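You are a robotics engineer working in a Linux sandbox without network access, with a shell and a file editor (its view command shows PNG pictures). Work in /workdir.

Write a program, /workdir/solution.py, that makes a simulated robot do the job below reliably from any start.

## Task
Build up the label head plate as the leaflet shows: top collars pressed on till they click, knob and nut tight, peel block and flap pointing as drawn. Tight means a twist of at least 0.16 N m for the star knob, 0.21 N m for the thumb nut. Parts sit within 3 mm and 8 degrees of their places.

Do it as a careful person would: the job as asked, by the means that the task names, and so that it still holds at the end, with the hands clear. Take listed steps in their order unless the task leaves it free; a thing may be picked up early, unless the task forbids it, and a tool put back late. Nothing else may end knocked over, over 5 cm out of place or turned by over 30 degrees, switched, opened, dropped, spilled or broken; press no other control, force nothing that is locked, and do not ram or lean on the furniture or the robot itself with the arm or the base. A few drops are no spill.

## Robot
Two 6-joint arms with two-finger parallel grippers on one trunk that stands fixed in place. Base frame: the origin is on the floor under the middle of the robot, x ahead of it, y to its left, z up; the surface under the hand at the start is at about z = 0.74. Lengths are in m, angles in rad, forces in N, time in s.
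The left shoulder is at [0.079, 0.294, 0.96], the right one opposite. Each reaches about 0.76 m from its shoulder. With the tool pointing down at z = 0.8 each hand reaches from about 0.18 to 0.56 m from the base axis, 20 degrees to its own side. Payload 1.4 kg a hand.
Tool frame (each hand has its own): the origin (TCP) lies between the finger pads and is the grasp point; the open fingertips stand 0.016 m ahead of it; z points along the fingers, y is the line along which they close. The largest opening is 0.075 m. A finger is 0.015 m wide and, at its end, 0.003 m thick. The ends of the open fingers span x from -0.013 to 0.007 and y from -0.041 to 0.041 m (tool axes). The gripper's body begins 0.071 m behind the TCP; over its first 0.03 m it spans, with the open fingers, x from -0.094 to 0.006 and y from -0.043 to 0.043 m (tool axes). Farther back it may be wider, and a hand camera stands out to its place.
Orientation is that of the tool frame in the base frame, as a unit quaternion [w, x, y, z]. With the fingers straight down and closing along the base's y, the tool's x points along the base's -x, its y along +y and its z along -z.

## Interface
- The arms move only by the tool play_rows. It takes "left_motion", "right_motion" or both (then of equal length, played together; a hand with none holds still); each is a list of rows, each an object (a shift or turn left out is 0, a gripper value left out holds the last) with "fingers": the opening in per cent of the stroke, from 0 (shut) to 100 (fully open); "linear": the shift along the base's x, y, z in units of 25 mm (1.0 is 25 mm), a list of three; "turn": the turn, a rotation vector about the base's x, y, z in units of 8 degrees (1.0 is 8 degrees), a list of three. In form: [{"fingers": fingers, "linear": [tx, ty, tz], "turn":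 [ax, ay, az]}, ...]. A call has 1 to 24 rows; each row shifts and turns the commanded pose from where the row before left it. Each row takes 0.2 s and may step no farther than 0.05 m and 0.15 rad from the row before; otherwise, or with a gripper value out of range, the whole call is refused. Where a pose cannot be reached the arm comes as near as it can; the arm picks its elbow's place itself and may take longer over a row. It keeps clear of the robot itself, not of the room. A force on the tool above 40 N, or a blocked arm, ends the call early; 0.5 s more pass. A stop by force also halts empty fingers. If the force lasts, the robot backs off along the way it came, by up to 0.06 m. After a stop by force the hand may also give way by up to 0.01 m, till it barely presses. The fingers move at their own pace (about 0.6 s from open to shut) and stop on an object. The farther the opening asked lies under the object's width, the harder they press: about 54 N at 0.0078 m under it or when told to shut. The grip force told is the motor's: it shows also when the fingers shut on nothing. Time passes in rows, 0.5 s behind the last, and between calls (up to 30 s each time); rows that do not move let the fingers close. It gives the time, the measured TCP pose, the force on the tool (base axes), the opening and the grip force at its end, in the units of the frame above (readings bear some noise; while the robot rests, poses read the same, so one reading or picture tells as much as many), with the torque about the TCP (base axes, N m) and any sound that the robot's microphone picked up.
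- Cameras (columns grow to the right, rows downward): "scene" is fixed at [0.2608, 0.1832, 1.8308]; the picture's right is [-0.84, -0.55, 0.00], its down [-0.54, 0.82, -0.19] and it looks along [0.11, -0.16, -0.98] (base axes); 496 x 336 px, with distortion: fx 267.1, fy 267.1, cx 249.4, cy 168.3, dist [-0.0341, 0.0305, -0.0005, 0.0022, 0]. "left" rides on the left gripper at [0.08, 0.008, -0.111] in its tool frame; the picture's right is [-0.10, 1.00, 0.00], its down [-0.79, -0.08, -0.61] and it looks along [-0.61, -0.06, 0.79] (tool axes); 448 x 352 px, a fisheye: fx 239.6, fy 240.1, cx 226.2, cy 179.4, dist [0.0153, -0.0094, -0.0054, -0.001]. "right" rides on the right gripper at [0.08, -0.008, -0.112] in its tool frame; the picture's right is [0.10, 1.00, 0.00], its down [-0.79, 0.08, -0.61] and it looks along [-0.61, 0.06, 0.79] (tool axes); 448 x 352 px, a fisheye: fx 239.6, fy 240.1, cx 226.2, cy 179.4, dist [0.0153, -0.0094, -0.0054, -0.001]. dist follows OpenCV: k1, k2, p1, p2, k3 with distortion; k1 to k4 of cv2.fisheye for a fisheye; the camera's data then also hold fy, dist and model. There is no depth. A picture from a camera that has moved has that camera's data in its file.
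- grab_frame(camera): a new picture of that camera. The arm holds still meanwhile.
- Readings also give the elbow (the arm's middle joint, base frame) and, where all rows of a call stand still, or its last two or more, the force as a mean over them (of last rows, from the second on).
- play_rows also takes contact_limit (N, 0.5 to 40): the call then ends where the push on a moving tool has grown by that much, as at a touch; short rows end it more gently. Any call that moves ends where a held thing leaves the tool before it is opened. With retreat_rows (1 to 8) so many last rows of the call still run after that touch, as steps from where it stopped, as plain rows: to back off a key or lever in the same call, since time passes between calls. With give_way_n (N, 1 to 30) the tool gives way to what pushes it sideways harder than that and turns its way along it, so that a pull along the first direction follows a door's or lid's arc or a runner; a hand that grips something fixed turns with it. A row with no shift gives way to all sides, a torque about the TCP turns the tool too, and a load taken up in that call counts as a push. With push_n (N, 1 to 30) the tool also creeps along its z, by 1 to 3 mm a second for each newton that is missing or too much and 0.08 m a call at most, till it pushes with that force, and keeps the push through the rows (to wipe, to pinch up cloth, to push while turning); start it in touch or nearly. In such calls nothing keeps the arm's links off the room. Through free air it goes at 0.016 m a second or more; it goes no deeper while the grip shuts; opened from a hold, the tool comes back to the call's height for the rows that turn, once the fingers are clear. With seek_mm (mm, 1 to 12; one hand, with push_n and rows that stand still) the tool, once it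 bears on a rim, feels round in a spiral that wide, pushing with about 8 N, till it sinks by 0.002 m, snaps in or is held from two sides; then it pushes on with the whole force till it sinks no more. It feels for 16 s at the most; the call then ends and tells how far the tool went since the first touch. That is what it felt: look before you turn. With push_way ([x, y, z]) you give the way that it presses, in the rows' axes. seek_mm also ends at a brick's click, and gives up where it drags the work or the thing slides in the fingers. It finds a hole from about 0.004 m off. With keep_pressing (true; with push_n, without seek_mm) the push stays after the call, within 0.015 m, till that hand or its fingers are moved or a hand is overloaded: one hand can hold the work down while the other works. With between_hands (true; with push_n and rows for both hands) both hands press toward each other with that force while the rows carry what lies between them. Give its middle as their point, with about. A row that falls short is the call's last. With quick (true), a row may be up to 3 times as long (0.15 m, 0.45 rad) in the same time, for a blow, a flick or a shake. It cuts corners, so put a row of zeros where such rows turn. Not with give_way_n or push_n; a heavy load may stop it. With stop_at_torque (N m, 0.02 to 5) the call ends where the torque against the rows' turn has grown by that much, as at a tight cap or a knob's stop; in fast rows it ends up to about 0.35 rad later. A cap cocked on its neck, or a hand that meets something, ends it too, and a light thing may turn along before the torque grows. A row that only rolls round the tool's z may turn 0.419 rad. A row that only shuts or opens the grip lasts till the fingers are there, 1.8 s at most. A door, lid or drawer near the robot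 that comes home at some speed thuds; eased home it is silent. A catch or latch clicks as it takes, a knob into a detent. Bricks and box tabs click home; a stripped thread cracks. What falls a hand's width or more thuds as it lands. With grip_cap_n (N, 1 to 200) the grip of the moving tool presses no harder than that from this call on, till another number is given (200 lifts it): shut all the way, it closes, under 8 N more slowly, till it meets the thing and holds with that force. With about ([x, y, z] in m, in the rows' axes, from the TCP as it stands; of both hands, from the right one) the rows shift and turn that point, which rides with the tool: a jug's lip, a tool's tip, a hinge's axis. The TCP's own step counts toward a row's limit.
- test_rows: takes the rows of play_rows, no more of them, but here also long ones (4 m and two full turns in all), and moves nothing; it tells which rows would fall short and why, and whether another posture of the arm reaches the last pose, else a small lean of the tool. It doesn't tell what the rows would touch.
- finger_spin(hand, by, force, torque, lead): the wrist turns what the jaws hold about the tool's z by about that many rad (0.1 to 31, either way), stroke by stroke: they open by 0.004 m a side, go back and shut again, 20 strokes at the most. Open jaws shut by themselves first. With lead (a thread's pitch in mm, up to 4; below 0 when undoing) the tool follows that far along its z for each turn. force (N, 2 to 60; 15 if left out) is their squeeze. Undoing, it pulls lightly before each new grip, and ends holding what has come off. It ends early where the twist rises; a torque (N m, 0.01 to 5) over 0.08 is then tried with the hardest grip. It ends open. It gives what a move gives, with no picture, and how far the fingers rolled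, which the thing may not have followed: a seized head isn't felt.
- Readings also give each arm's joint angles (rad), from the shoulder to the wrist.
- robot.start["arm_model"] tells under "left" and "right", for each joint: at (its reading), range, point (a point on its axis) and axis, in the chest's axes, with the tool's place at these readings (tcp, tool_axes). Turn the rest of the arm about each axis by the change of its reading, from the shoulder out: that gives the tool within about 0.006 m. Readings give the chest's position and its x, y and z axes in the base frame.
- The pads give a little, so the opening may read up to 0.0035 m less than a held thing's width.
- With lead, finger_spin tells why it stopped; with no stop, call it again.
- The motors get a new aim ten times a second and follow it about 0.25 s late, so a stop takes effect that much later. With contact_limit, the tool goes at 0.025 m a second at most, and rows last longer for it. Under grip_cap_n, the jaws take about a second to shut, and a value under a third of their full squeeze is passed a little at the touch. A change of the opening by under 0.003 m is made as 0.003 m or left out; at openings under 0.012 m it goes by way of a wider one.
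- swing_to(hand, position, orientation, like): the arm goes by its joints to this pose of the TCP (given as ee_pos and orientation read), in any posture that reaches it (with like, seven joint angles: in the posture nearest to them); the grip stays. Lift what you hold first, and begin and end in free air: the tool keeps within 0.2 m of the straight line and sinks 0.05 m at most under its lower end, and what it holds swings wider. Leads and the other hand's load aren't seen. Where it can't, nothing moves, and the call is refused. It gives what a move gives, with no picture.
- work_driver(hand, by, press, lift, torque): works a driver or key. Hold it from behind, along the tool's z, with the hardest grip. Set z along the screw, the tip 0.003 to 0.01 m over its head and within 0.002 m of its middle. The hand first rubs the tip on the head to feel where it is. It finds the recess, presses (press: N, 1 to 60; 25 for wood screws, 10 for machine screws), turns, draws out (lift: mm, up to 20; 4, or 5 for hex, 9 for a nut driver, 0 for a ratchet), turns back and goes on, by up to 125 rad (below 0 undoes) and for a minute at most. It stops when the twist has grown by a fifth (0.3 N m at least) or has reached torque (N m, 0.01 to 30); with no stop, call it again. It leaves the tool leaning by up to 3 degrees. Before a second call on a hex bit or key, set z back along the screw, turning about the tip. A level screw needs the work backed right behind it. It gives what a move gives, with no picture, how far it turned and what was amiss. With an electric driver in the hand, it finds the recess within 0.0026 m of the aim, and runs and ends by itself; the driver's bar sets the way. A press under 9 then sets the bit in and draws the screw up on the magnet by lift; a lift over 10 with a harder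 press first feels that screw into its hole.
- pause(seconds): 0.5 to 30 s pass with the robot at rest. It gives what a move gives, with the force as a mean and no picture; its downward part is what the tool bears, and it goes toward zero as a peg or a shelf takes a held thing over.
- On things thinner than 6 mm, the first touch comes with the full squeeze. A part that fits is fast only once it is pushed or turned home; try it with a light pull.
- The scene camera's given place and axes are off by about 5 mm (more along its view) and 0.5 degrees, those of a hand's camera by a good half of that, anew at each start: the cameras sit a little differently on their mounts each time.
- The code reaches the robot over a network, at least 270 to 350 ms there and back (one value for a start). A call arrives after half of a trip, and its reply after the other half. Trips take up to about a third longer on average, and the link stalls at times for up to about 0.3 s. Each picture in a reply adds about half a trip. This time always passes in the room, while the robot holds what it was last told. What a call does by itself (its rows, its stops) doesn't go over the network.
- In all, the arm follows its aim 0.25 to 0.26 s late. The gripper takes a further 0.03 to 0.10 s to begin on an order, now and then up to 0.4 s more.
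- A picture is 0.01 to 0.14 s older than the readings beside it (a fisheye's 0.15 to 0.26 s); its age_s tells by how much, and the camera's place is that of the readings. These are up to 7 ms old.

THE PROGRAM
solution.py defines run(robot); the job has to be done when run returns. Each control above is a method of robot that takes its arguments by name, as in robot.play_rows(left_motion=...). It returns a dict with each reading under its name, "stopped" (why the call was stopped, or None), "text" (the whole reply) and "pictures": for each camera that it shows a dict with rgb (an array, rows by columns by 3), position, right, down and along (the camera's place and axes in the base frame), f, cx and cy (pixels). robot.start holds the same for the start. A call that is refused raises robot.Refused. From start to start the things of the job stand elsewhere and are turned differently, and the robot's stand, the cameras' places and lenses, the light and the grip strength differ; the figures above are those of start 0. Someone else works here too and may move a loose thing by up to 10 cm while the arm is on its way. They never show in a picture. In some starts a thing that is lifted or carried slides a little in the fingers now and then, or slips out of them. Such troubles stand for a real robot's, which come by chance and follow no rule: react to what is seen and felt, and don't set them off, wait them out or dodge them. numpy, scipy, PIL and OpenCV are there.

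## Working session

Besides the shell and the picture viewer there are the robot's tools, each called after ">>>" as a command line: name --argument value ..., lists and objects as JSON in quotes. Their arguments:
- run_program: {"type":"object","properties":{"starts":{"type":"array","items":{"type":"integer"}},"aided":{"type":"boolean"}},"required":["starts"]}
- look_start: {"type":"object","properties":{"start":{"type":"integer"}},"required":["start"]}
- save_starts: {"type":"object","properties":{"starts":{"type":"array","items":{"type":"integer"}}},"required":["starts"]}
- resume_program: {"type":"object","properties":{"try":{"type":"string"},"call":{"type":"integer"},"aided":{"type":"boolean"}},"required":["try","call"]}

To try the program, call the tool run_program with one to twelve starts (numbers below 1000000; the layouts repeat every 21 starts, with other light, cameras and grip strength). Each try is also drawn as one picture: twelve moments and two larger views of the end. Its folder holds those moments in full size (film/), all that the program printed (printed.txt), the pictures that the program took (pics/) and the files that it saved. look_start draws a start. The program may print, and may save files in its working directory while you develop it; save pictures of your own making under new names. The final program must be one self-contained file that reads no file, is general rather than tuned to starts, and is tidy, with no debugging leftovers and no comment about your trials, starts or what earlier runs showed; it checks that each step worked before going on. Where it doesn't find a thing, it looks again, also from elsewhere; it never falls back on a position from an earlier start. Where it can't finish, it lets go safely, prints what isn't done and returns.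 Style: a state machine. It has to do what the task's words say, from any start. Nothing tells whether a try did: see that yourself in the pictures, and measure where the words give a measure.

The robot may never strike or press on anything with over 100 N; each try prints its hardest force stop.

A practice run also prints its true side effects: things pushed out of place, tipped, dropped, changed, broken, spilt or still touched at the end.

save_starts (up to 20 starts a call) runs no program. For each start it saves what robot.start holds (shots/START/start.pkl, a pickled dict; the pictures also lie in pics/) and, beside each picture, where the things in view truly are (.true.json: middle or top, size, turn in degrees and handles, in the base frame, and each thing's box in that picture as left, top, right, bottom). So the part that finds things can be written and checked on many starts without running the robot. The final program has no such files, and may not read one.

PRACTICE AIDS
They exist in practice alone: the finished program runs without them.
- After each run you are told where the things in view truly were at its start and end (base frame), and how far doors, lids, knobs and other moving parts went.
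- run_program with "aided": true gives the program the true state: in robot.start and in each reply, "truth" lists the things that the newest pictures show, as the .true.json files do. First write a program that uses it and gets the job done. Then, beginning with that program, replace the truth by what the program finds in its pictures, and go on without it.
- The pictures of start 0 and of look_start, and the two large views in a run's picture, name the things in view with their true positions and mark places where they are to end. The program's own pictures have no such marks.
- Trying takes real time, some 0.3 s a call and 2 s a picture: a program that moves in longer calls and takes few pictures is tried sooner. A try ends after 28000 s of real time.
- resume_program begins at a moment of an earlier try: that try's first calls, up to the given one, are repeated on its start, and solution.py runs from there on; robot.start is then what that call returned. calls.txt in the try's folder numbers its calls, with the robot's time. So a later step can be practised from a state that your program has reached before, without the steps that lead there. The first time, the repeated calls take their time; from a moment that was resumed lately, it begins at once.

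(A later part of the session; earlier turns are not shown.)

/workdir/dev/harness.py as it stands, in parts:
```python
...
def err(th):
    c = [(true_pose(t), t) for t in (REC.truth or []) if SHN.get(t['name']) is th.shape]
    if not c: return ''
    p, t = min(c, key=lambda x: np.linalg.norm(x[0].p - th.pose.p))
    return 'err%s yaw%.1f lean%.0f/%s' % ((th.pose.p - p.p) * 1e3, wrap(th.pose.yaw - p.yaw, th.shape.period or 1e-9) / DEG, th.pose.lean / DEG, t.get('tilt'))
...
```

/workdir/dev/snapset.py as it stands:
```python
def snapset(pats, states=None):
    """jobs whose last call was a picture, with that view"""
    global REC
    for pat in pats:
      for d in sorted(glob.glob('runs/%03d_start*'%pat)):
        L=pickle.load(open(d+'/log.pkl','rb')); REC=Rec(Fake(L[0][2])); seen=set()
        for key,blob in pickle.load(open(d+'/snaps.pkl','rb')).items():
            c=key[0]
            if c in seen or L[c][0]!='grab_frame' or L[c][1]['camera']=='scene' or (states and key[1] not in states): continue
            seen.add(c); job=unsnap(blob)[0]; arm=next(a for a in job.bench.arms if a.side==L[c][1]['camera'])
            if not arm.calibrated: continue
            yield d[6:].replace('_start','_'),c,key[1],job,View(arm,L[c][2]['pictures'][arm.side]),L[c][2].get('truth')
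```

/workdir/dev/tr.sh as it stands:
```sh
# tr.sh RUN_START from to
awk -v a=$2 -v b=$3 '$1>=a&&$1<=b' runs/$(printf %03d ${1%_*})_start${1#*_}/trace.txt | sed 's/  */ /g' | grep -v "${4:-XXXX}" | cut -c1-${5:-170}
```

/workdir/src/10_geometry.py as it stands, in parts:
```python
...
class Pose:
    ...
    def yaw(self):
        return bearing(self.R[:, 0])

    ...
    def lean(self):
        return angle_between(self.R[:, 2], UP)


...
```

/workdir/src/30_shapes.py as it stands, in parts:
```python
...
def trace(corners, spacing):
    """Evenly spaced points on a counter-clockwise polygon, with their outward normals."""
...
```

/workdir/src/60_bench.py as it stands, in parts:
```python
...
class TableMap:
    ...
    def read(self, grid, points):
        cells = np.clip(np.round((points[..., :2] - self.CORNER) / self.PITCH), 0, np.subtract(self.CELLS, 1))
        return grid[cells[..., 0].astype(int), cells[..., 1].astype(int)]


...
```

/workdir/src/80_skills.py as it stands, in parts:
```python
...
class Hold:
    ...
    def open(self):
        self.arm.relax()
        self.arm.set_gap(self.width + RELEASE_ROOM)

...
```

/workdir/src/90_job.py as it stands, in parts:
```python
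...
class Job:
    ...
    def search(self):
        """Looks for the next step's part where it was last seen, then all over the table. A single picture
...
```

```bash
cd /workdir && sh dev/tr.sh 31_18 690 740; ls runs/031_start18; ls runs/031_start18/film | head -20
```

```text
 692 1522 see r plate T n48 q1.00 s0.7 err[ 2.3 -6.4 -0.3] yaw0.0 lean0/0 | peel T n115 q0.62 s0.2 c1.1/n115 q0.65 s0.3 c1.1 err[ 2.1 -5.8 0.2] yaw0.0 lean0/1
 692 1522 hover at[-0.1 0.3 32.4] lean0.4 yaw-0.0 gap23.7 F[-0.6 -0.9 -2.7] M-0.03
 694 1531 wriggle at[-0.4 -1.8 15. ] lean0.3 yaw-0.1 gap23.7 F[ 1.1 -0.3 -3.7] M0.04
 694 1531 SEAT peel block 1 
 695 1534 RELEASE peel block 1 
 697 1539 VERIFY peel block 1 
 699 1539 see r plate T n75(82) q1.00 s0.9 err[ 2.3 -6.4 -0.3] yaw0.0 lean0/0
 699 1539 sits True n112 q1.00 s0.9 c0.5 share 0.59 z1.1 err[ 2.8 -6. -0.3] yaw-0.3 lean0/0
 699 1539 CHOOSE thumb nut 1 
 699 1539 PICK thumb nut 1 right tilt22 swing-0 [ 545. -562.3 744. ]
 702 1549 see r plate N n0 q0.00 s0.0 err[ 2.3 -6.4 -0.3] yaw0.0 lean0/0
 702 1549 stock thut flap
 705 1554 see r plate N n0 q0.00 s0.0 err[ 2.3 -6.4 -0.3] yaw0.0 lean0/0 | thumb T n67 q0.89 s0.7 c0.4 err[ 3.9 -9.1 0. ] yaw-0.0 lean0/0
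 707 1558 see r plate N n0 q0.00 s0.0 err[ 2.3 -6.4 -0.3] yaw0.0 lean0/0 | thumb T n72 q0.72 s0.6 c0.4/n72 q0.72 s0.5 c0.4 err[ 4. -9.1 0.1] yaw-0.0 lean0/0
 708 1560 close True gap26.8 [-0.6 -0. 8.2]
 708 1560 LIFT thumb nut 1 
 710 1563 see r plate N n0 q0.00 s0.0 err[ 2.3 -6.4 -0.3] yaw0.0 lean0/0 | thumb T n52 q0.82 s1.3 c0.4 err[ 3.6 -8.7 0.7] yaw0.0 lean1/2
 710 1563 CARRY thumb nut 1 
 714 1573 see r plate T n58(64) q1.00 s1.9 err[ 2.3 -6.4 -0.3] yaw0.0 lean0/0 | thumb T n53 q0.69 s0.8 c0.8/n53 q0.72 s0.7 c0.9 err[ 2.9 -3.8 -0.8] yaw0.0 lean0/0
 714 1573 INSERT thumb nut 1 
 717 1577 see r plate T n55 q1.00 s1.3 err[ 2.3 -6.4 -0.3] yaw0.0 lean0/0 | thumb T n53 q0.82 s0.5 c1.2 err[ 2.3 -4.3 -0.8] yaw-0.0 lean0/0
 720 1581 see r plate T n57 q1.00 s0.4 err[ 2.3 -6.4 -0.3] yaw0.0 lean0/0 | thumb T n53 q0.67 s0.4 c1.2/n53 q0.67 s0.5 c1.2 err[ 2.8 -4.3 -0.8] yaw0.0 lean0/0
 720 1581 hover at[ 0.6 2.2 37.4] lean0.1 yaw0.3 gap26.5 F[ 0.6 -0.2 0.1] M0.05
 721 1588 wriggle at[-0.7 -1. 26. ] lean0.3 yaw-0.2 gap26.5 F[ 0.1 -0.6 0.6] M0.02
 721 1588 SEAT thumb nut 1 
 721 1588 ENGAGE thumb nut 1 
 723 1593 screw 1.1 at[-1.3 -0.1 24.3] lean0.4 yaw-0.2 gap26.5 F[-2.8 -3.3 8.3] M0.03
 724 1598 resists_pull 0.0 at[-3.6 -6.5 38. ] lean0.3 yaw76.2 gap26.3 F[-0.4 -0.2 -0.3] M-0.02
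 725 1601 CARRY thumb nut 2 
 728 1605 see r plate T n81(93) q1.00 s2.1 err[ 2.3 -6.4 -0.3] yaw0.0 lean0/0 | thumb T n53 q0.92 s0.5 c0.6 err[ 2.2 -4.3 -0.3] yaw-0.0 lean0/1
 728 1605 INSERT thumb nut 2 
 731 1610 see r plate T n67 q1.00 s1.2 err[ 2.3 -6.4 -0.3] yaw0.0 lean0/0 | thumb T n52 q0.90 s0.4 c1.2 err[ 2.3 -4.2 -0.9] yaw-0.0 lean1/1
 734 1613 see r plate T n53 q1.00 s0.8 err[ 2.3 -6.4 -0.3] yaw0.0 lean0/0 | thumb T n52 q0.71 s0.2 c1.2/n52 q0.70 s0.4 c1.2 err[ 2.6 -4.4 -0.5] yaw-0.0 lean1/2
 734 1613 hover at[-0.2 -0.9 36.7] lean0.7 yaw6.3 gap26.3 F[-0.9 -0.4 0.6] M0.01
 736 1622 wriggle at[-1.5 -1.7 25.4] lean0.3 yaw3.0 gap26.3 F[-0.3 -0.7 1.8] M-0.03
 736 1622 SEAT thumb nut 2 
 736 1622 ENGAGE thumb nut 2 
 738 1630 screw 2.44 at[ 2. 0.3 24.2] lean0.6 yaw3.0 gap26.3 F[-1.9 -2.3 4.3] M0.03
 740 1636 resists_pull 1.0 at[ 2.2 0.3 24.6] lean0.8 yaw5.2 gap26.3 F[ 1. 1.5 -0.3] M-0.07
 740 1636 REGRIP thumb nut 1 
calls.txt
film
film.png
fits.pkl
log.pkl
pics
printed.txt
snaps.pkl
solution.py
trace.txt
00_0s.png
01_80s.png
02_141s.png
03_306s.png
04_601s.png
05_912s.png
06_1124s.png
07_1549s.png
08_2123s.png
09_2760s.png
10_3066s.png
11_3558s.png
```

```bash
cd /workdir && sh dev/tr.sh 31_14 425 645 "stock"
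```

```text
 425 868 RELEASE guide roller 1 
 427 872 VERIFY guide roller 1 
 429 872 see l plate T n98(110) q1.00 s1.5 err[-7.8 -0.3 -0. ] yaw0.6 lean0/0
 429 872 sits True n40 q0.87 s1.2 c0.3 share 0.53 z0.7 err[-8.5 1. -0.1] yaw0.0 lean0/0
 429 872 CHOOSE clip-on collar 1 
 429 872 PICK clip-on collar 1 left tilt0 swing-0 [450.9 125.1 744. ]
 432 879 see l plate T n80(97) q1.00 s1.5 err[-7.8 -0.3 -0. ] yaw0.6 lean0/0
 435 885 see l plate T n64(88) q1.00 s0.8 err[-7.8 -0.3 0. ] yaw0.6 lean0/0 | clip- T n124 q0.76 s0.5 c0.1/n124 q0.77 s0.7 c0.1 err[-12.3 2.2 0.5] yaw-0.0 lean0/0
 438 888 see l plate T n48(76) q1.00 s0.6 err[-7.8 -0.3 0. ] yaw0.6 lean0/0 | clip- T n122 q0.74 s1.0 c0.2/n120 q0.72 s0.6 c0.2 err[-12.2 2.2 0.5] yaw-0.0 lean0/0
 439 891 close True gap20.7 [-0.2 -0. 8.7]
 439 891 LIFT clip-on collar 1 
 442 894 see l plate T n71(94) q1.00 s1.1 err[-7.8 -0.3 0. ] yaw0.6 lean0/0 | clip- T n76 q0.68 s0.7 c0.1/n75 q0.75 s0.6 c0.1 err[-11.6 2.2 1.4] yaw-0.0 lean8/1
 442 894 CARRY clip-on collar 1 
 444 900 see l plate T n83 q1.00 s0.5 err[-7.8 -0.3 -0. ] yaw0.6 lean0/0 | clip- T n82 q0.75 s1.8 c0.2/n80 q0.79 s0.6 c0.2 err[-10.3 0.4 2.9] yaw-0.0 lean1/8
 444 900 INSERT clip-on collar 1 
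 447 903 see l plate T n83 q1.00 s0.5 err[-7.8 -0.3 -0. ] yaw0.6 lean0/0 | clip- T n83 q0.71 s1.0 c0.2/n82 q0.76 s0.4 c0.2 err[-11.2 0.3 3.4] yaw-0.0 lean1/9
 449 907 see l plate T n77 q1.00 s0.5 err[-7.8 -0.3 -0. ] yaw0.6 lean0/0 | clip- T n83 q0.75 s0.8 c0.2/n83 q0.81 s0.3 c0.2 err[-10.8 0.2 3.2] yaw-0.0 lean0/9
 449 907 hover at[-1.1 0.3 57.9] lean0.6 yaw-0.1 gap20.7 F[ 1. -0.4 -0.2] M0.01
 451 916 wriggle at[-0.1 0.5 49. ] lean0.2 yaw0.0 gap20.7 F[-1.5 1.4 5.6] M-0.01
 451 916 SEAT clip-on collar 1 
 453 923 wriggle at[ 0.1 0.3 48.3] lean0.4 yaw-0.1 gap20.7 F[-0.6 1.7 8.2] M0.03
 454 923 see l plate T n75 q1.00 s2.3 err[-7.8 -0.4 -0. ] yaw0.6 lean0/0 | clip- T n83 q0.80 s0.7 c0.2/n82 q0.69 s0.4 c0.2 err[-10.4 0.1 1.4] yaw-0.0 lean0/10
 456 930 wriggle at[-0.4 1. 47.7] lean0.4 yaw-0.0 gap20.7 F[ 2.2 -0.2 12.5] M-0.04
 458 930 see l plate T n75 q1.00 s2.2 err[-7.8 -0.4 -0. ] yaw0.6 lean0/0 | clip- T n83 q0.70 s0.4 c0.2/n82 q0.62 s0.3 c0.2 err[-10.2 0.3 0.4] yaw-0.0 lean1/10
 461 935 see l plate T n83 q0.99 s5.7/n83 q0.96 s1.0 err[-6.5 1.1 -0. ] yaw0.7 lean0/0 | clip- T n82 q0.69 s0.5 c0.2/n81 q0.72 s0.1 c0.2 err[-10.7 1.4 4.7] yaw0.0 lean1/9
 461 935 INSERT clip-on collar 2 
 463 938 see l plate T n82 q1.00 s2.8 err[-5.9 1. -0. ] yaw0.8 lean0/0 | clip- T n84 q0.75 s0.4 c0.2/n81 q0.73 s0.1 c0.2 err[-9.3 1.7 3.9] yaw0.0 lean0/10
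 465 942 see l plate T n82 q1.00 s0.7 err[-5.6 0.8 -0. ] yaw0.8 lean0/0 | clip- T n84 q0.78 s0.3 c0.3/n82 q0.76 s0.1 c0.2 err[-9.2 1.4 3.6] yaw-0.0 lean0/9
 465 942 hover at[ 0.9 0.2 62.3] lean0.3 yaw-0.3 gap20.7 F[-1.7 1.2 0.4] M0.04
 467 950 wriggle at[-0. -0. 49.2] lean0.0 yaw0.1 gap20.7 F[ 1.7 -2.1 6.7] M-0.02
 467 950 SEAT clip-on collar 2 
 469 957 wriggle at[ 0.3 -0.2 48.6] lean0.6 yaw0.0 gap20.7 F[ 1.8 -1.5 8. ] M0.00
 471 957 see l plate T n76 q1.00 s3.2 err[-5.6 0.6 -0. ] yaw0.8 lean0/0 | clip- T n84 q0.72 s0.3 c0.2/n82 q0.63 s0.4 c0.2 err[-9.2 1. 2.2] yaw-0.0 lean1/10
 473 965 wriggle at[ 0.1 -0.4 48.4] lean0.5 yaw-0.0 gap20.7 F[-2.8 2.9 11.6] M-0.01
 474 965 see l plate T n76 q0.75 s4.4/n75 q1.00 s0.4 err[-7.3 0.1 -0. ] yaw0.5 lean0/0 | clip- T n84 q0.71 s0.2 c0.2/n84 q0.68 s0.4 c0.2 err[-9.9 0.7 0.9] yaw-0.0 lean1/1
 477 970 see l plate T n83 q1.00 s5.1/n82 q0.98 s1.3 err[-6.3 1.6 -0. ] yaw0.8 lean0/0 | clip- T n84 q0.75 s0.3 c0.2/n81 q0.75 s0.2 c0.2 err[-10.6 2.1 4.5] yaw0.0 lean0/9
 477 970 INSERT clip-on collar 3 
 480 973 see l plate T n82 q0.99 s1.9 err[-5.7 1.4 -0. ] yaw0.8 lean0/0 | clip- T n83 q0.70 s0.3 c0.2/n80 q0.72 s0.1 c0.2 err[-9.3 1.5 4.6] yaw0.0 lean0/9
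 482 977 see l plate T n82 q1.00 s0.6 err[-5.5 1.2 -0. ] yaw0.8 lean0/0 | clip- T n83 q0.71 s0.2 c0.2/n81 q0.72 s0.1 c0.2 err[-9.7 1.6 3.7] yaw0.0 lean0/9
 482 977 hover at[ 1.1 0.5 62.4] lean0.3 yaw-0.2 gap20.7 F[ 1. -0.5 -0.3] M0.02
 484 986 wriggle at[ 0.6 -0.4 49.5] lean0.4 yaw0.0 gap20.7 F[ 2.1 -1.5 6.1] M0.02
 484 986 touches at[ 1.1 -0.2 50.8] lean0.5 yaw0.1 gap20.7 F[ 2.1 -1.5 6.1] M0.02
 484 986 INSERT clip-on collar 4 
 487 989 see l plate T n76 q0.99 s1.0 err[-5.7 1.5 -0. ] yaw0.8 lean0/0 | clip- T n84 q0.65 s0.1 c0.2/n83 q0.64 s0.2 c0.2 err[-10.5 1.6 6.2] yaw-0.0 lean0/9
 489 992 see l plate T n78 q0.99 s1.2 err[-5.7 1.5 -0. ] yaw0.8 lean0/0 | clip- T n84 q0.73 s0.2 c0.2/n83 q0.73 s0.1 c0.2 err[-9.9 1.8 5.1] yaw-0.0 lean0/9
 489 992 hover at[ 0.2 -0.6 56.8] lean0.2 yaw0.1 gap20.7 F[-0.3 -0.2 -0.7] M-0.02
 491 1001 wriggle at[ 1.8 3. 55.7] lean1.0 yaw0.3 gap20.7 F[ 1.5 -0.4 7.8] M-0.01
 491 1001 touches at[ 1.4 2.7 54.2] lean0.9 yaw0.2 gap20.7 F[ 1.5 -0.4 7.8] M-0.01
 491 1001 INSERT clip-on collar 5 
 491 1001 SET_DOWN clip-on collar 1 
 495 1009 see l plate N n7 q0.00 s0.0 err[-5.6 1.5 -0. ] yaw0.8 lean0/0 | clip- T n81 q0.66 s0.3 c0.2/n81 q0.73 s0.5 c0.2 err[-13.2 1.3 3.9] yaw0.0 lean1/9
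 499 1018 CHOOSE clip-on collar 2 
 499 1018 PICK clip-on collar 2 right tilt0 swing0 [251.4 50.2 740. ]
 505 1038 see r plate T n53 q0.98 s1.5 err[-6.3 1.7 0. ] yaw0.8 lean0/0
 508 1043 see r plate F n47 q0.83 s3.1 err[-6.3 1.7 -0. ] yaw0.8 lean0/0 | clip- T n124 q0.57 s4.2 c0.3/n124 q0.73 s0.9 c0.3 err[-10.5 -1.2 0.6] yaw-0.0 lean0/0
 511 1046 see r plate F n45 q0.71 s2.4 err[-6.1 1.6 0. ] yaw0.8 lean0/0 | clip- T n122 q0.53 s2.7 c0.7/n122 q0.54 s1.0 c0.7 err[-9.9 -0.9 0.4] yaw0.0 lean0/0
 512 1049 close True gap20.2 [-0.7 -0. 10.3]
 512 1049 LIFT clip-on collar 2 
 515 1051 see r plate F n54 q0.83 s3.7 err[-6.1 1.6 0. ] yaw0.8 lean0/0 | clip- T n74 q0.54 s1.2 c0.4/n74 q0.59 s0.7 c0.5 err[-10.5 -1. 0.2] yaw-0.0 lean1/1
 515 1051 CARRY clip-on collar 2 
 518 1057 see r plate T n69(75) q1.00 s2.1 err[-6. 1.2 0. ] yaw0.8 lean0/0 | clip- T n74 q0.66 s0.6 c0.1/n74 q0.70 s0.7 c0.2 err[-9.2 3.4 -0.2] yaw0.0 lean1/1
 518 1057 INSERT clip-on collar 6 
 521 1060 see r plate T n67(74) q1.00 s1.3 err[-6.1 1.2 0. ] yaw0.8 lean0/0 | clip- T n74 q0.77 s0.2 c0.2/n74 q0.76 s0.1 c0.2 err[-9.5 3.2 0. ] yaw0.0 lean0/1
 524 1064 see r plate T n65(73) q1.00 s0.4 err[-6.2 1.2 0. ] yaw0.8 lean0/0 | clip- T n74 q0.66 s0.2 c0.2/n74 q0.67 s0.2 c0.2 err[-9.4 3.1 -0.4] yaw0.0 lean0/1
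 524 1064 hover at[ 0.5 0.4 58.3] lean0.3 yaw0.4 gap20.2 F[0.3 0. 1. ] M0.02
 526 1073 wriggle at[-0.9 -0.9 39.5] lean0.2 yaw-0.4 gap20.2 F[-3. -0.8 2.8] M-0.04
 526 1073 SEAT clip-on collar 3 
 526 1073 PRESS clip-on collar 1 
 529 1080 heard snap
 530 1082 press 1.0 at[-0.9 -1.8 38.8] lean0.5 yaw-0.4 gap20.2 F[-3. -3.4 0.7] M0.00
 530 1082 RELEASE clip-on collar 1 
 532 1086 VERIFY clip-on collar 1 
 534 1086 see r plate T n73(82) q1.00 s1.0 err[-6.2 1.1 0. ] yaw0.8 lean0/0
 534 1086 sits True n128 q0.67 s1.5 c0.3 share 1.00 z2.0 err[-9. 2.6 -0.7] yaw-0.0 lean0/0
 534 1086 CHOOSE clip-on collar 1 
 534 1086 PICK clip-on collar 1 left tilt0 swing0 [470.2 188.1 744. ]
 539 1105 see l plate F n24(43) q1.00 s1.0 err[-6.4 1.1 0. ] yaw0.8 lean0/0
 542 1110 see l plate N n11(22) q0.00 s0.0 err[-6.4 1.1 0. ] yaw0.8 lean0/0 | clip- T n123 q0.63 s0.4 c0.1/n124 q0.66 s0.3 c0.1 err[-13. 2.5 0.5] yaw0.0 lean0/0
 545 1113 see l plate N n11 q0.00 s0.0 err[-6.3 1.1 0. ] yaw0.8 lean0/0 | clip- T n120 q0.74 s0.9 c0.2/n122 q0.74 s0.8 c0.2 err[-12.9 2.7 0.4] yaw0.0 lean0/0
 547 1117 close True gap20.7 [-0. 0. 8.8]
 547 1117 LIFT clip-on collar 1 
 550 1120 see l plate F n21(39) q1.00 s0.6 err[-6.4 1.1 0. ] yaw0.8 lean0/0 | clip- T n76 q0.64 s0.8 c0.1/n76 q0.66 s0.5 c0.1 err[-12.1 2.8 1.2] yaw-0.0 lean8/1
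 550 1120 CARRY clip-on collar 1 
 553 1127 see l plate T n146 q1.00 s2.0 err[-6.5 1. 0. ] yaw0.8 lean0/0 | clip- T n79 q0.76 s0.9 c0.3/n79 q0.75 s0.4 c0.3 err[-8.7 -0.2 1.1] yaw0.0 lean1/9
 553 1127 INSERT clip-on collar 1 
 555 1130 see l plate T n143 q1.00 s0.7 err[-6.5 0.9 0. ] yaw0.8 lean0/0 | clip- T n79 q0.73 s0.4 c0.3/n77 q0.69 s0.2 c0.3 err[-9.3 -0.1 1.3] yaw0.0 lean0/9
 557 1134 see l plate T n143 q1.00 s0.6 err[-6.5 0.9 0. ] yaw0.8 lean0/0 | clip- T n78 q0.70 s0.4 c0.3/n78 q0.70 s0.1 c0.3 err[-9.4 0.5 1.9] yaw0.0 lean0/9
 557 1134 hover at[ 0.1 0.4 58.5] lean0.1 yaw-0.1 gap20.7 F[-0.5 2.6 0.3] M-0.02
 559 1142 wriggle at[-0.3 1.3 46.8] lean0.4 yaw0.1 gap20.7 F[0.7 0.4 5.8] M-0.04
 559 1142 SEAT clip-on collar 1 
 561 1149 wriggle at[-0. 1.2 46.2] lean0.1 yaw0.3 gap20.7 F[ 1.9 -2.1 8.2] M-0.01
 562 1149 see l plate T n143 q1.00 s3.0 err[-6.3 0.8 0. ] yaw0.8 lean0/0 | clip- T n78 q0.69 s0.4 c0.3/n78 q0.69 s0.2 c0.4 err[-9.2 0.4 1.2] yaw-0.0 lean0/10
 564 1157 wriggle at[-0.3 0.4 45.9] lean0.3 yaw0.1 gap20.7 F[ 0.4 0.9 13.1] M-0.06
 566 1157 see l plate T n143 q1.00 s3.2 err[-6.3 0.7 -0. ] yaw0.8 lean0/0 | clip- T n78 q0.71 s0.3 c0.3/n79 q0.70 s0.2 c0.3 err[-9.3 0.3 1. ] yaw-0.0 lean0/9
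 568 1161 see l plate T n142 q1.00 s5.1/n142 q1.00 s2.5 err[-6.1 2.6 0. ] yaw1.0 lean0/0 | clip- T n78 q0.75 s0.2 c0.3/n80 q0.75 s0.4 c0.3 err[-8.7 1.3 2.3] yaw0.0 lean1/
 568 1161 INSERT clip-on collar 2 
 570 1164 see l plate T n142 q1.00 s2.3 err[-5.7 2.3 0. ] yaw1.0 lean0/0 | clip- T n78 q0.70 s0.2 c0.3/n81 q0.69 s0.3 c0.3 err[-8.6 1.4 1.8] yaw0.0 lean0/9
 572 1168 see l plate T n142 q1.00 s3.2 err[-5.4 2.3 0. ] yaw1.0 lean0/0 | clip- T n78 q0.69 s0.1 c0.3/n79 q0.70 s0.1 c0.3 err[-7.6 1.5 1.8] yaw-0.0 lean0/9
 572 1168 hover at[ 0.3 -1.4 57.4] lean0.2 yaw-0.0 gap20.7 F[-1.9 1.3 -0.3] M0.01
 574 1176 wriggle at[ 0. 1.3 47.1] lean0.4 yaw0.1 gap20.7 F[ 0.7 -0.5 5. ] M-0.03
 574 1176 SEAT clip-on collar 2 
 576 1183 wriggle at[ 0.5 0.4 46.5] lean0.6 yaw0.1 gap20.7 F[-0.1 -0.4 7. ] M0.00
 577 1183 see l plate T n144 q1.00 s2.8 err[-5.3 1.9 -0. ] yaw1.0 lean0/0 | clip- T n78 q0.69 s0.2 c0.4/n79 q0.64 s0.2 c0.4 err[-8.6 1.4 1.3] yaw0.0 lean1/9
 579 1191 wriggle at[-0.4 0.7 46.4] lean0.3 yaw-0.0 gap20.7 F[-0.1 0. 11.7] M-0.04
 580 1191 see l plate T n143 q1.00 s4.4 err[-5.2 1.8 -0. ] yaw1.0 lean0/0 | clip- T n79 q0.72 s0.2 c0.3/n79 q0.70 s0.6 c0.3 err[-8.1 1.5 0.8] yaw-0.0 lean0/9
 582 1195 see l plate T n145 q1.00 s3.1 err[-5.2 1.9 -0. ] yaw1.0 lean0/0 | clip- T n78 q0.72 s0.1 c0.3/n80 q0.73 s0.2 c0.3 err[-7.9 1.6 1.8] yaw0.0 lean0/9
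 582 1195 INSERT clip-on collar 3 
 584 1198 see l plate T n142 q1.00 s1.4 err[-5.1 1.9 -0. ] yaw1.0 lean0/0 | clip- T n78 q0.73 s0.1 c0.3/n78 q0.71 s0.1 c0.3 err[-7.5 0.8 1.7] yaw-0.0 lean0/9
 586 1201 see l plate T n142 q1.00 s0.7 err[-5.1 1.9 -0. ] yaw1.0 lean0/0 | clip- T n78 q0.69 s0.1 c0.3/n78 q0.65 s0.0 c0.3 err[-7.8 1.4 1.4] yaw0.0 lean0/9
 586 1201 hover at[ 0. -0. 60.1] lean0.1 yaw0.1 gap20.7 F[-1.6 1. 0.1] M0.02
 588 1210 wriggle at[ 2.5 2.7 53.2] lean1.0 yaw0.4 gap20.7 F[ 1.5 -1.7 7.1] M-0.02
 588 1210 touches at[ 2.4 2.7 52.9] lean1.0 yaw0.4 gap20.7 F[ 1.5 -1.7 7.1] M-0.02
 588 1210 INSERT clip-on collar 4 
 590 1213 see l plate T n144 q0.99 s6.0/n144 q0.99 s0.7 err[-6.6 1.2 0. ] yaw0.8 lean0/0 | clip- T n78 q0.76 s0.1 c0.3/n78 q0.72 s0.1 c0.3 err[-9.3 0.2 1.6] yaw-0.0 lean1
 592 1216 see l plate T n143 q1.00 s0.5 err[-6.5 1.1 0. ] yaw0.8 lean0/0 | clip- T n78 q0.75 s0.1 c0.3/n78 q0.69 s0.1 c0.3 err[-9.6 -0.1 1.8] yaw0.0 lean0/9
 592 1216 hover at[-0.1 0.3 58.5] lean0.3 yaw0.3 gap20.7 F[ 1.3 -1.8 0. ] M-0.03
 594 1225 wriggle at[-0.4 1.2 46.5] lean0.5 yaw-0.2 gap20.7 F[ 2.8 -2.9 5.1] M-0.04
 594 1225 SEAT clip-on collar 3 
 596 1232 wriggle at[-0.1 0.9 45.8] lean0.3 yaw-0.2 gap20.7 F[ 1.5 -0.9 6.7] M-0.06
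 597 1232 see l plate T n143 q1.00 s2.4 err[-6.2 0.7 -0. ] yaw0.8 lean0/0 | clip- T n78 q0.75 s0.1 c0.4/n80 q0.70 s0.6 c0.3 err[-8.3 0.4 0.8] yaw0.0 lean0/9
 599 1239 wriggle at[-0.6 0.1 45.5] lean0.4 yaw-0.3 gap20.7 F[-2.2 3.4 10. ] M-0.03
 600 1239 see l plate T n143 q1.00 s2.9 err[-6.2 0.6 -0. ] yaw0.8 lean0/0 | clip- T n79 q0.72 s0.1 c0.4/n80 q0.72 s0.4 c0.4 err[-8.3 0.3 1.2] yaw-0.0 lean1/9
 602 1244 see l plate T n143 q1.00 s4.9/n143 q1.00 s2.8 err[-6.1 2.2 -0. ] yaw1.0 lean0/0 | clip- T n78 q0.75 s0.1 c0.3/n80 q0.73 s0.2 c0.3 err[-9.2 1.3 2. ] yaw0.0 lean0
 602 1244 INSERT clip-on collar 5 
 602 1244 SET_DOWN clip-on collar 1 
 605 1250 see l plate N n7 q0.00 s0.0 err[-6.1 2.2 -0. ] yaw1.0 lean0/0 | clip- T n79 q0.75 s0.2 c0.2/n78 q0.73 s0.5 c0.2 err[-11.8 2. 1.6] yaw0.0 lean0/8
 609 1259 CHOOSE clip-on collar 2 
 609 1259 PICK clip-on collar 2 right tilt0 swing0 [250.2 49.7 740. ]
 615 1278 see r plate T n49 q1.00 s1.4 err[-6.2 2.2 0. ] yaw1.0 lean0/0
 618 1283 see r plate T n45 q0.96 s2.9 err[-6.1 1.9 0. ] yaw1.0 lean0/0 | clip- T n124 q0.71 s4.2 c0.3/n125 q0.72 s0.5 c0.3 err[-10.8 0.3 0.5] yaw0.0 lean0/0
 621 1287 see r plate T n46 q0.96 s3.0 err[-6. 1.7 0.1] yaw1.0 lean0/0 | clip- T n122 q0.67 s1.8 c0.7/n120 q0.63 s0.7 c0.7 err[-10.8 0.1 0.5] yaw0.0 lean0/0
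 622 1289 close True gap20.7 [ 0.1 -0. 9.7]
 622 1289 LIFT clip-on collar 2 
 625 1292 see r plate T n51 q0.96 s2.1 err[-6. 1.7 0.1] yaw1.0 lean0/0 | clip- T n76 q0.60 s1.0 c0.4/n74 q0.59 s0.7 c0.5 err[-10.7 0.3 -0.3] yaw-0.0 lean1/1
 625 1292 CARRY clip-on collar 2 
 628 1297 see r plate T n83(92) q1.00 s2.0 err[-6. 1.3 0.1] yaw0.9 lean0/0 | clip- T n76 q0.74 s0.6 c0.2/n76 q0.78 s0.5 c0.2 err[-8.1 0.7 0.6] yaw0.0 lean0/0
 628 1297 INSERT clip-on collar 6 
 631 1300 see r plate T n83(90) q1.00 s1.3 err[-6.1 1.2 0.1] yaw0.9 lean0/0 | clip- T n76 q0.74 s0.4 c0.3/n76 q0.79 s0.4 c0.2 err[-8.3 1. -0.1] yaw0.0 lean0/0
 634 1304 see r plate T n78(88) q1.00 s1.1 err[-6.2 1.1 0.1] yaw0.9 lean0/0 | clip- T n75 q0.65 s0.4 c0.2/n75 q0.73 s0.5 c0.2 err[-8.4 1.3 0.3] yaw-0.0 lean0/0
 634 1304 hover at[ 0.5 0.4 58.8] lean0.2 yaw-0.1 gap20.7 F[-0.3 0.2 1.4] M0.02
 636 1313 wriggle at[-0.6 -0.9 39.8] lean0.6 yaw-0.5 gap20.7 F[-0.3 0.4 3.4] M-0.02
 636 1313 SEAT clip-on collar 4 
 636 1313 PRESS clip-on collar 1 
 639 1320 heard snap
 640 1322 press 1.0 at[-1. -1.6 39.1] lean0.5 yaw-0.3 gap20.7 F[-1.2 -0.8 0.9] M0.06
 640 1322 RELEASE clip-on collar 1 
 642 1326 VERIFY clip-on collar 1 
 644 1326 see r plate T n91(99) q1.00 s2.2 err[-6.3 1. 0.1] yaw0.9 lean0/0
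 644 1326 sits True n128 q0.67 s2.0 c0.4 share 1.00 z1.9 err[-9. 0.7 -0.5] yaw-0.0 lean0/0
 644 1326 CHOOSE clip-on collar 1 
 644 1326 PICK clip-on collar 1 right tilt16 swing-0 [428.9 61. 744. ]
```

```bash
cd /workdir; cat dev/ov.py; python dev/ov.py 31_14 442,226,230,80
```

```text
# ov.py RUN CALL... : pictures with the last fits drawn in
exec(open('dev/lib.py').read())
run=sys.argv[1]; L=M.log(run); F=pickle.load(open(M.rundir(run)+'/fits.pkl','rb')); base=min(k[0] for k in snaps(run)); ims=[]
for c in sys.argv[2:]:
    c,*box=map(int,c.split(',')); i=c-base
    while L[i][0]!='grab_frame': i-=1
    rgb=list(L[i][2]['pictures'].values())[0]['rgb']
    z=1.4 if not box else 220/box[2]
    ims.append(M.lab(overlay(rgb,[f[2:5] for f in F if f[0]==c],z,box or None),c))
M.mont(ims,2 if len(ims)<5 else 3,'tmp/a.png')
```

View /workdir/tmp/a.png

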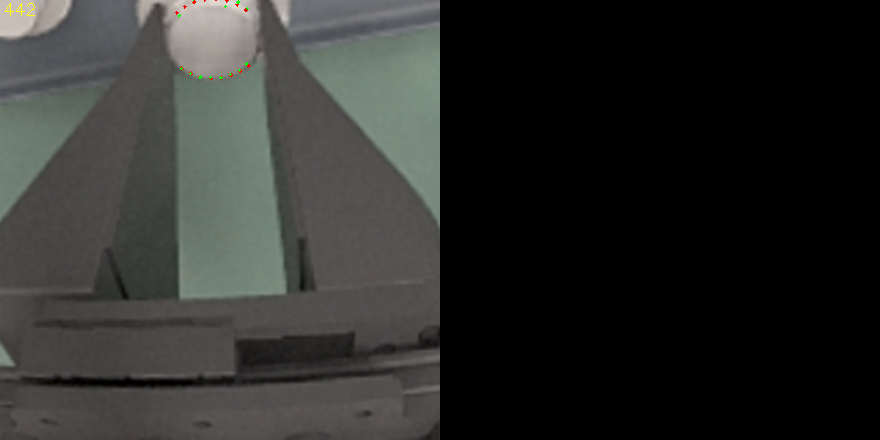

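```bash
cd /workdir && python dev/ov.py 31_14 442,222,150,40 449,222,150,40 550,222,150,40 515,226,150,40 524,226,150,40 438,222,150,40
```

```text
(no output)
```

View /workdir/tmp/a.png

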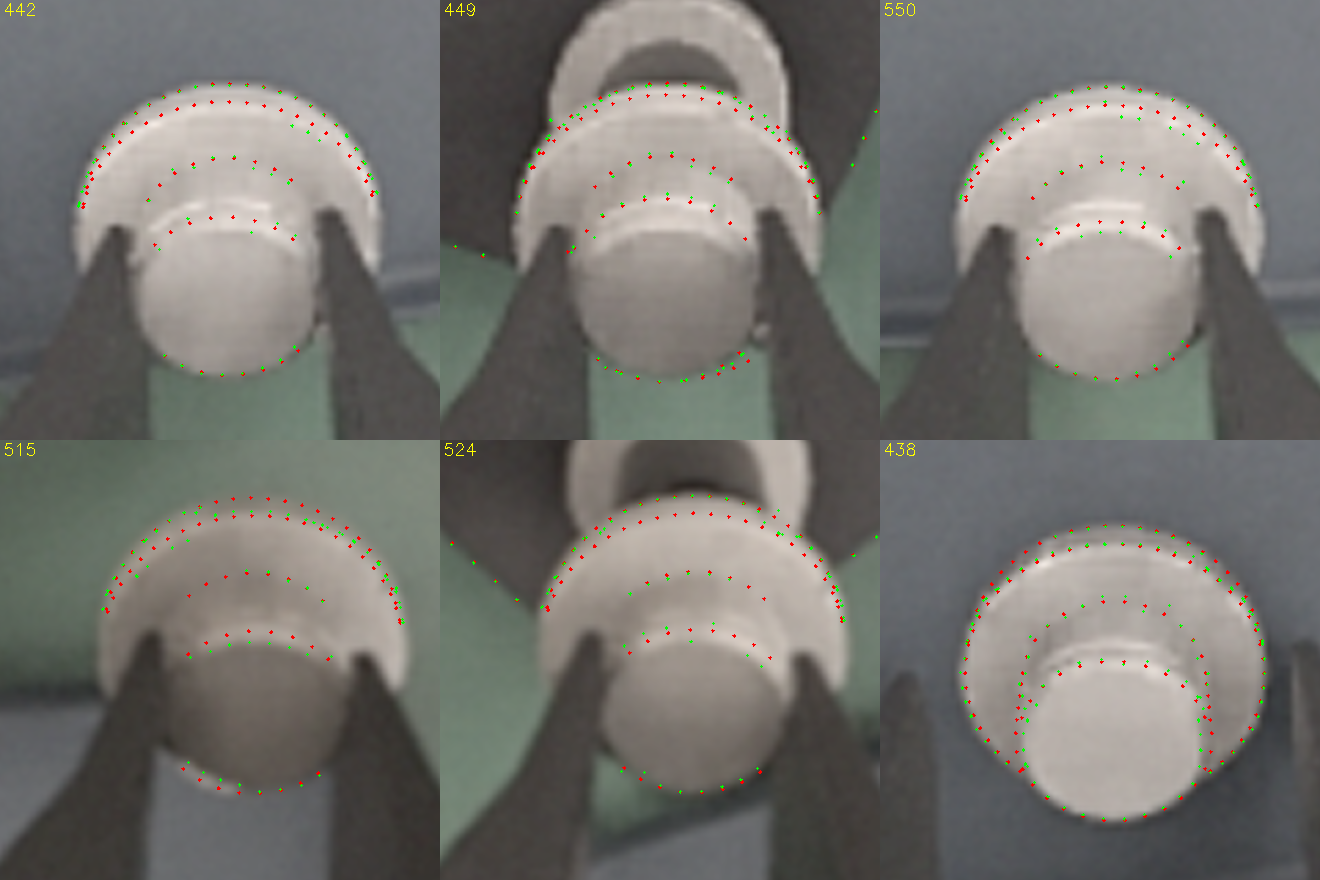

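```bash
cd /workdir && cat dev/t_slip.py | head -30; ls runs | sed 's/_start.*//' | sort | uniq -c | tr '\n' ' '; python - <<'EOF'
import glob,re
for d in sorted(glob.glob('/workdir/runs/0[23][0-9]_*')):
    try: L=open(d+'/trace.txt').read().split('\n')
    except: continue
    if int(d.split('/')[-1][:3]) in (28,29,30): continue
    prev=None
    for l in L:
        m=re.search(r'\| (\S+) +(\w) (.*) err(\[.*\]) yaw(\S+) lean(\d+)/(\d+)',l)
        if m:
            bad=abs(int(m.group(6))-int(m.group(7)))>=3
            if bad and not prev: print(d.split('/')[-1],l[:10],m.group(0)[:130])
            prev=bad
EOF
```

```text
exec(open('dev/lib.py').read()); exec(open('dev/snapset.py').read())
import collections; R=collections.defaultdict(list); rng=np.random.default_rng(0)
for run,c,st,job,v,truth in snapset([27],('CARRY','INSERT')):
    if not job.hold or job.visits[State[st]]>1: continue
    blob=snap(job,State.CARRY)
    for kind,(sh,ro) in dict(none=(0,0),slide3=(3,0),slide7=(7,0),rot=(3,12)).items():
        job=unsnap(blob)[0]; b=job.bench; p=job.hold.part; arm=job.hold.arm; v.arm=arm; true=p.variable.value
        a=rng.normal(0,.5); tw=np.r_[-np.sin(a)*sh*MM,0,-np.cos(a)*sh*MM,0,ro*DEG*rng.choice([-1,1]),0]
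        g=true.apply(job.hold.grip.point); p.variable.value=Pose(rotation(tw[3:])@true.R,g+rotation(tw[3:])@(true.p-g)+tw[:3])
        q=fit_thing(v,p,b.others(p)).quality; r=b.follow_part(v,p); LASTFIT.clear(); e=true.inverse()@p.variable.value
        R[p.shape.name,kind].append((q,np.linalg.norm(e.p[:2])*1e3,abs(e.p[2])*1e3,e.lean/DEG))
for k,v in sorted(R.items()): v=np.array(v); print('%-15s %-7s q %.2f..%.2f'%(*k,v[:,0].min(),v[:,0].max()),'median',np.median(v[:,1:],0).round(1),'max',v[:,1:].max(0).round(1))
      1 002       1 003       1 004       1 005       1 006       1 007       2 008       1 009       1 010       1 011       1 012       1 013       1 014       1 015       1 016       1 017       1 018       1 019       1 020       1 021       2 022      12 023       1 024       4 025       6 026       4 027       6 028       4 029       4 030       6 031 025_start7  212  496  | flat  T n78 q0.64 s1.1 c0.5 err[-12.5   1.7 -11.8] yaw0.0 lean1/6
025_start7  221  512  | flat  T n78 q0.59 s0.7 c0.5 err[-3.5 -5.   1.1] yaw0.0 lean0/3
025_start7  237  542  | flat  T n78 q0.53 s0.3 c0.5 err[-5.4 -4.5  0.7] yaw0.0 lean0/3
026_start1  270  612  | guide T n43 q0.56 s0.2 c1.2 err[-7.6 -5.7 -1.9] yaw-0.0 lean0/3
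026_start1  302  672  | guide T n44 q0.61 s0.3 c1.4 err[-6.8 -5.1 -2.1] yaw-0.0 lean0/3
026_start1  327  728  | clip- T n76 q0.46 s0.4 c0.1/n84 q0.62 s1.8 c0.1 err[-7.8 -3.1  4.1] yaw0.0 lean9/0
026_start3  277  583  | guide T n43 q0.40 s0.2 c1.3/n42 q0.52 s0.6 c1.5 err[-15.7  -5.9  -0.7] yaw0.0 lean3/0
026_start7  346  712  | guide T n46 q0.48 s0.8 c1.3/n46 q0.52 s0.5 c1.2 err[-5.3 -9.5 -3.3] yaw0.0 lean0/3
026_start7  390  802  | clip- T n90 q0.50 s0.9 c0.2/n82 q0.52 s1.3 c0.3 err[-8.4 -2.3  2.4] yaw0.0 lean4/1
026_start7  396  811  | clip- T n82 q0.62 s0.5 c0.3 err[-7.9 -6.3  0.5] yaw-0.0 lean0/3
027_start1  357  798  | clip- T n75 q0.41 s1.7 c0.3/n76 q0.62 s0.9 c0.4 err[-8.1 -3.4 -0. ] yaw0.0 lean5/1
027_start1  683 1570  | thumb F n62 q0.40 s1.8 c0.2/n62 q0.37 s1.3 c0.2 err[-4.8 -7.2 -8. ] yaw0.0 lean0/47
031_start14  442  894  | clip- T n76 q0.68 s0.7 c0.1/n75 q0.75 s0.6 c0.1 err[-11.6   2.2   1.4] yaw-0.0 lean8/1
031_start14  550 1120  | clip- T n76 q0.64 s0.8 c0.1/n76 q0.66 s0.5 c0.1 err[-12.1   2.8   1.2] yaw-0.0 lean8/1
031_start14  938 1974  | peel  T n120 q0.57 s1.9 c0.8/n117 q0.51 s1.6 c0.8 err[-9.1  3.1  3. ] yaw0.1 lean10/6
031_start14  948 1991  | peel  T n117 q0.70 s1.7 c0.6/n116 q0.51 s2.0 c0.5 err[-8.9  1.3 -4.1] yaw-0.2 lean0/4
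031_start15  556 1224  | star  T n74 q0.57 s2.7 c0.7/n74 q0.70 s1.1 c0.5 err[-6.2  0.8 -0.2] yaw0.5 lean4/1
031_start15  914 2154  | flap T n46 q0.75 s0.7 c1.3/n46 q0.89 s1.2 c1.2 err[-5.4 -0.7 -1.3] yaw-0.5 lean5/1
031_start15  918 2161  | flap T n47 q0.94 s0.2 c1.3 err[-4.3 -2.  -2.5] yaw-0.2 lean0/3
031_start15  930 2193  | flap T n47 q0.90 s0.3 c1.3 err[-3.5 -1.2 -2.6] yaw-0.2 lean1/4
031_start15  946 2229  | flap T n47 q0.85 s0.3 c1.3 err[-3.7 -1.5 -2.7] yaw-0.9 lean1/4
031_start16  838 1981  | flap T n47 q0.88 s0.5 c1.2 err[-14.1  -3.4  -1.9] yaw-0.9 lean0/3
```

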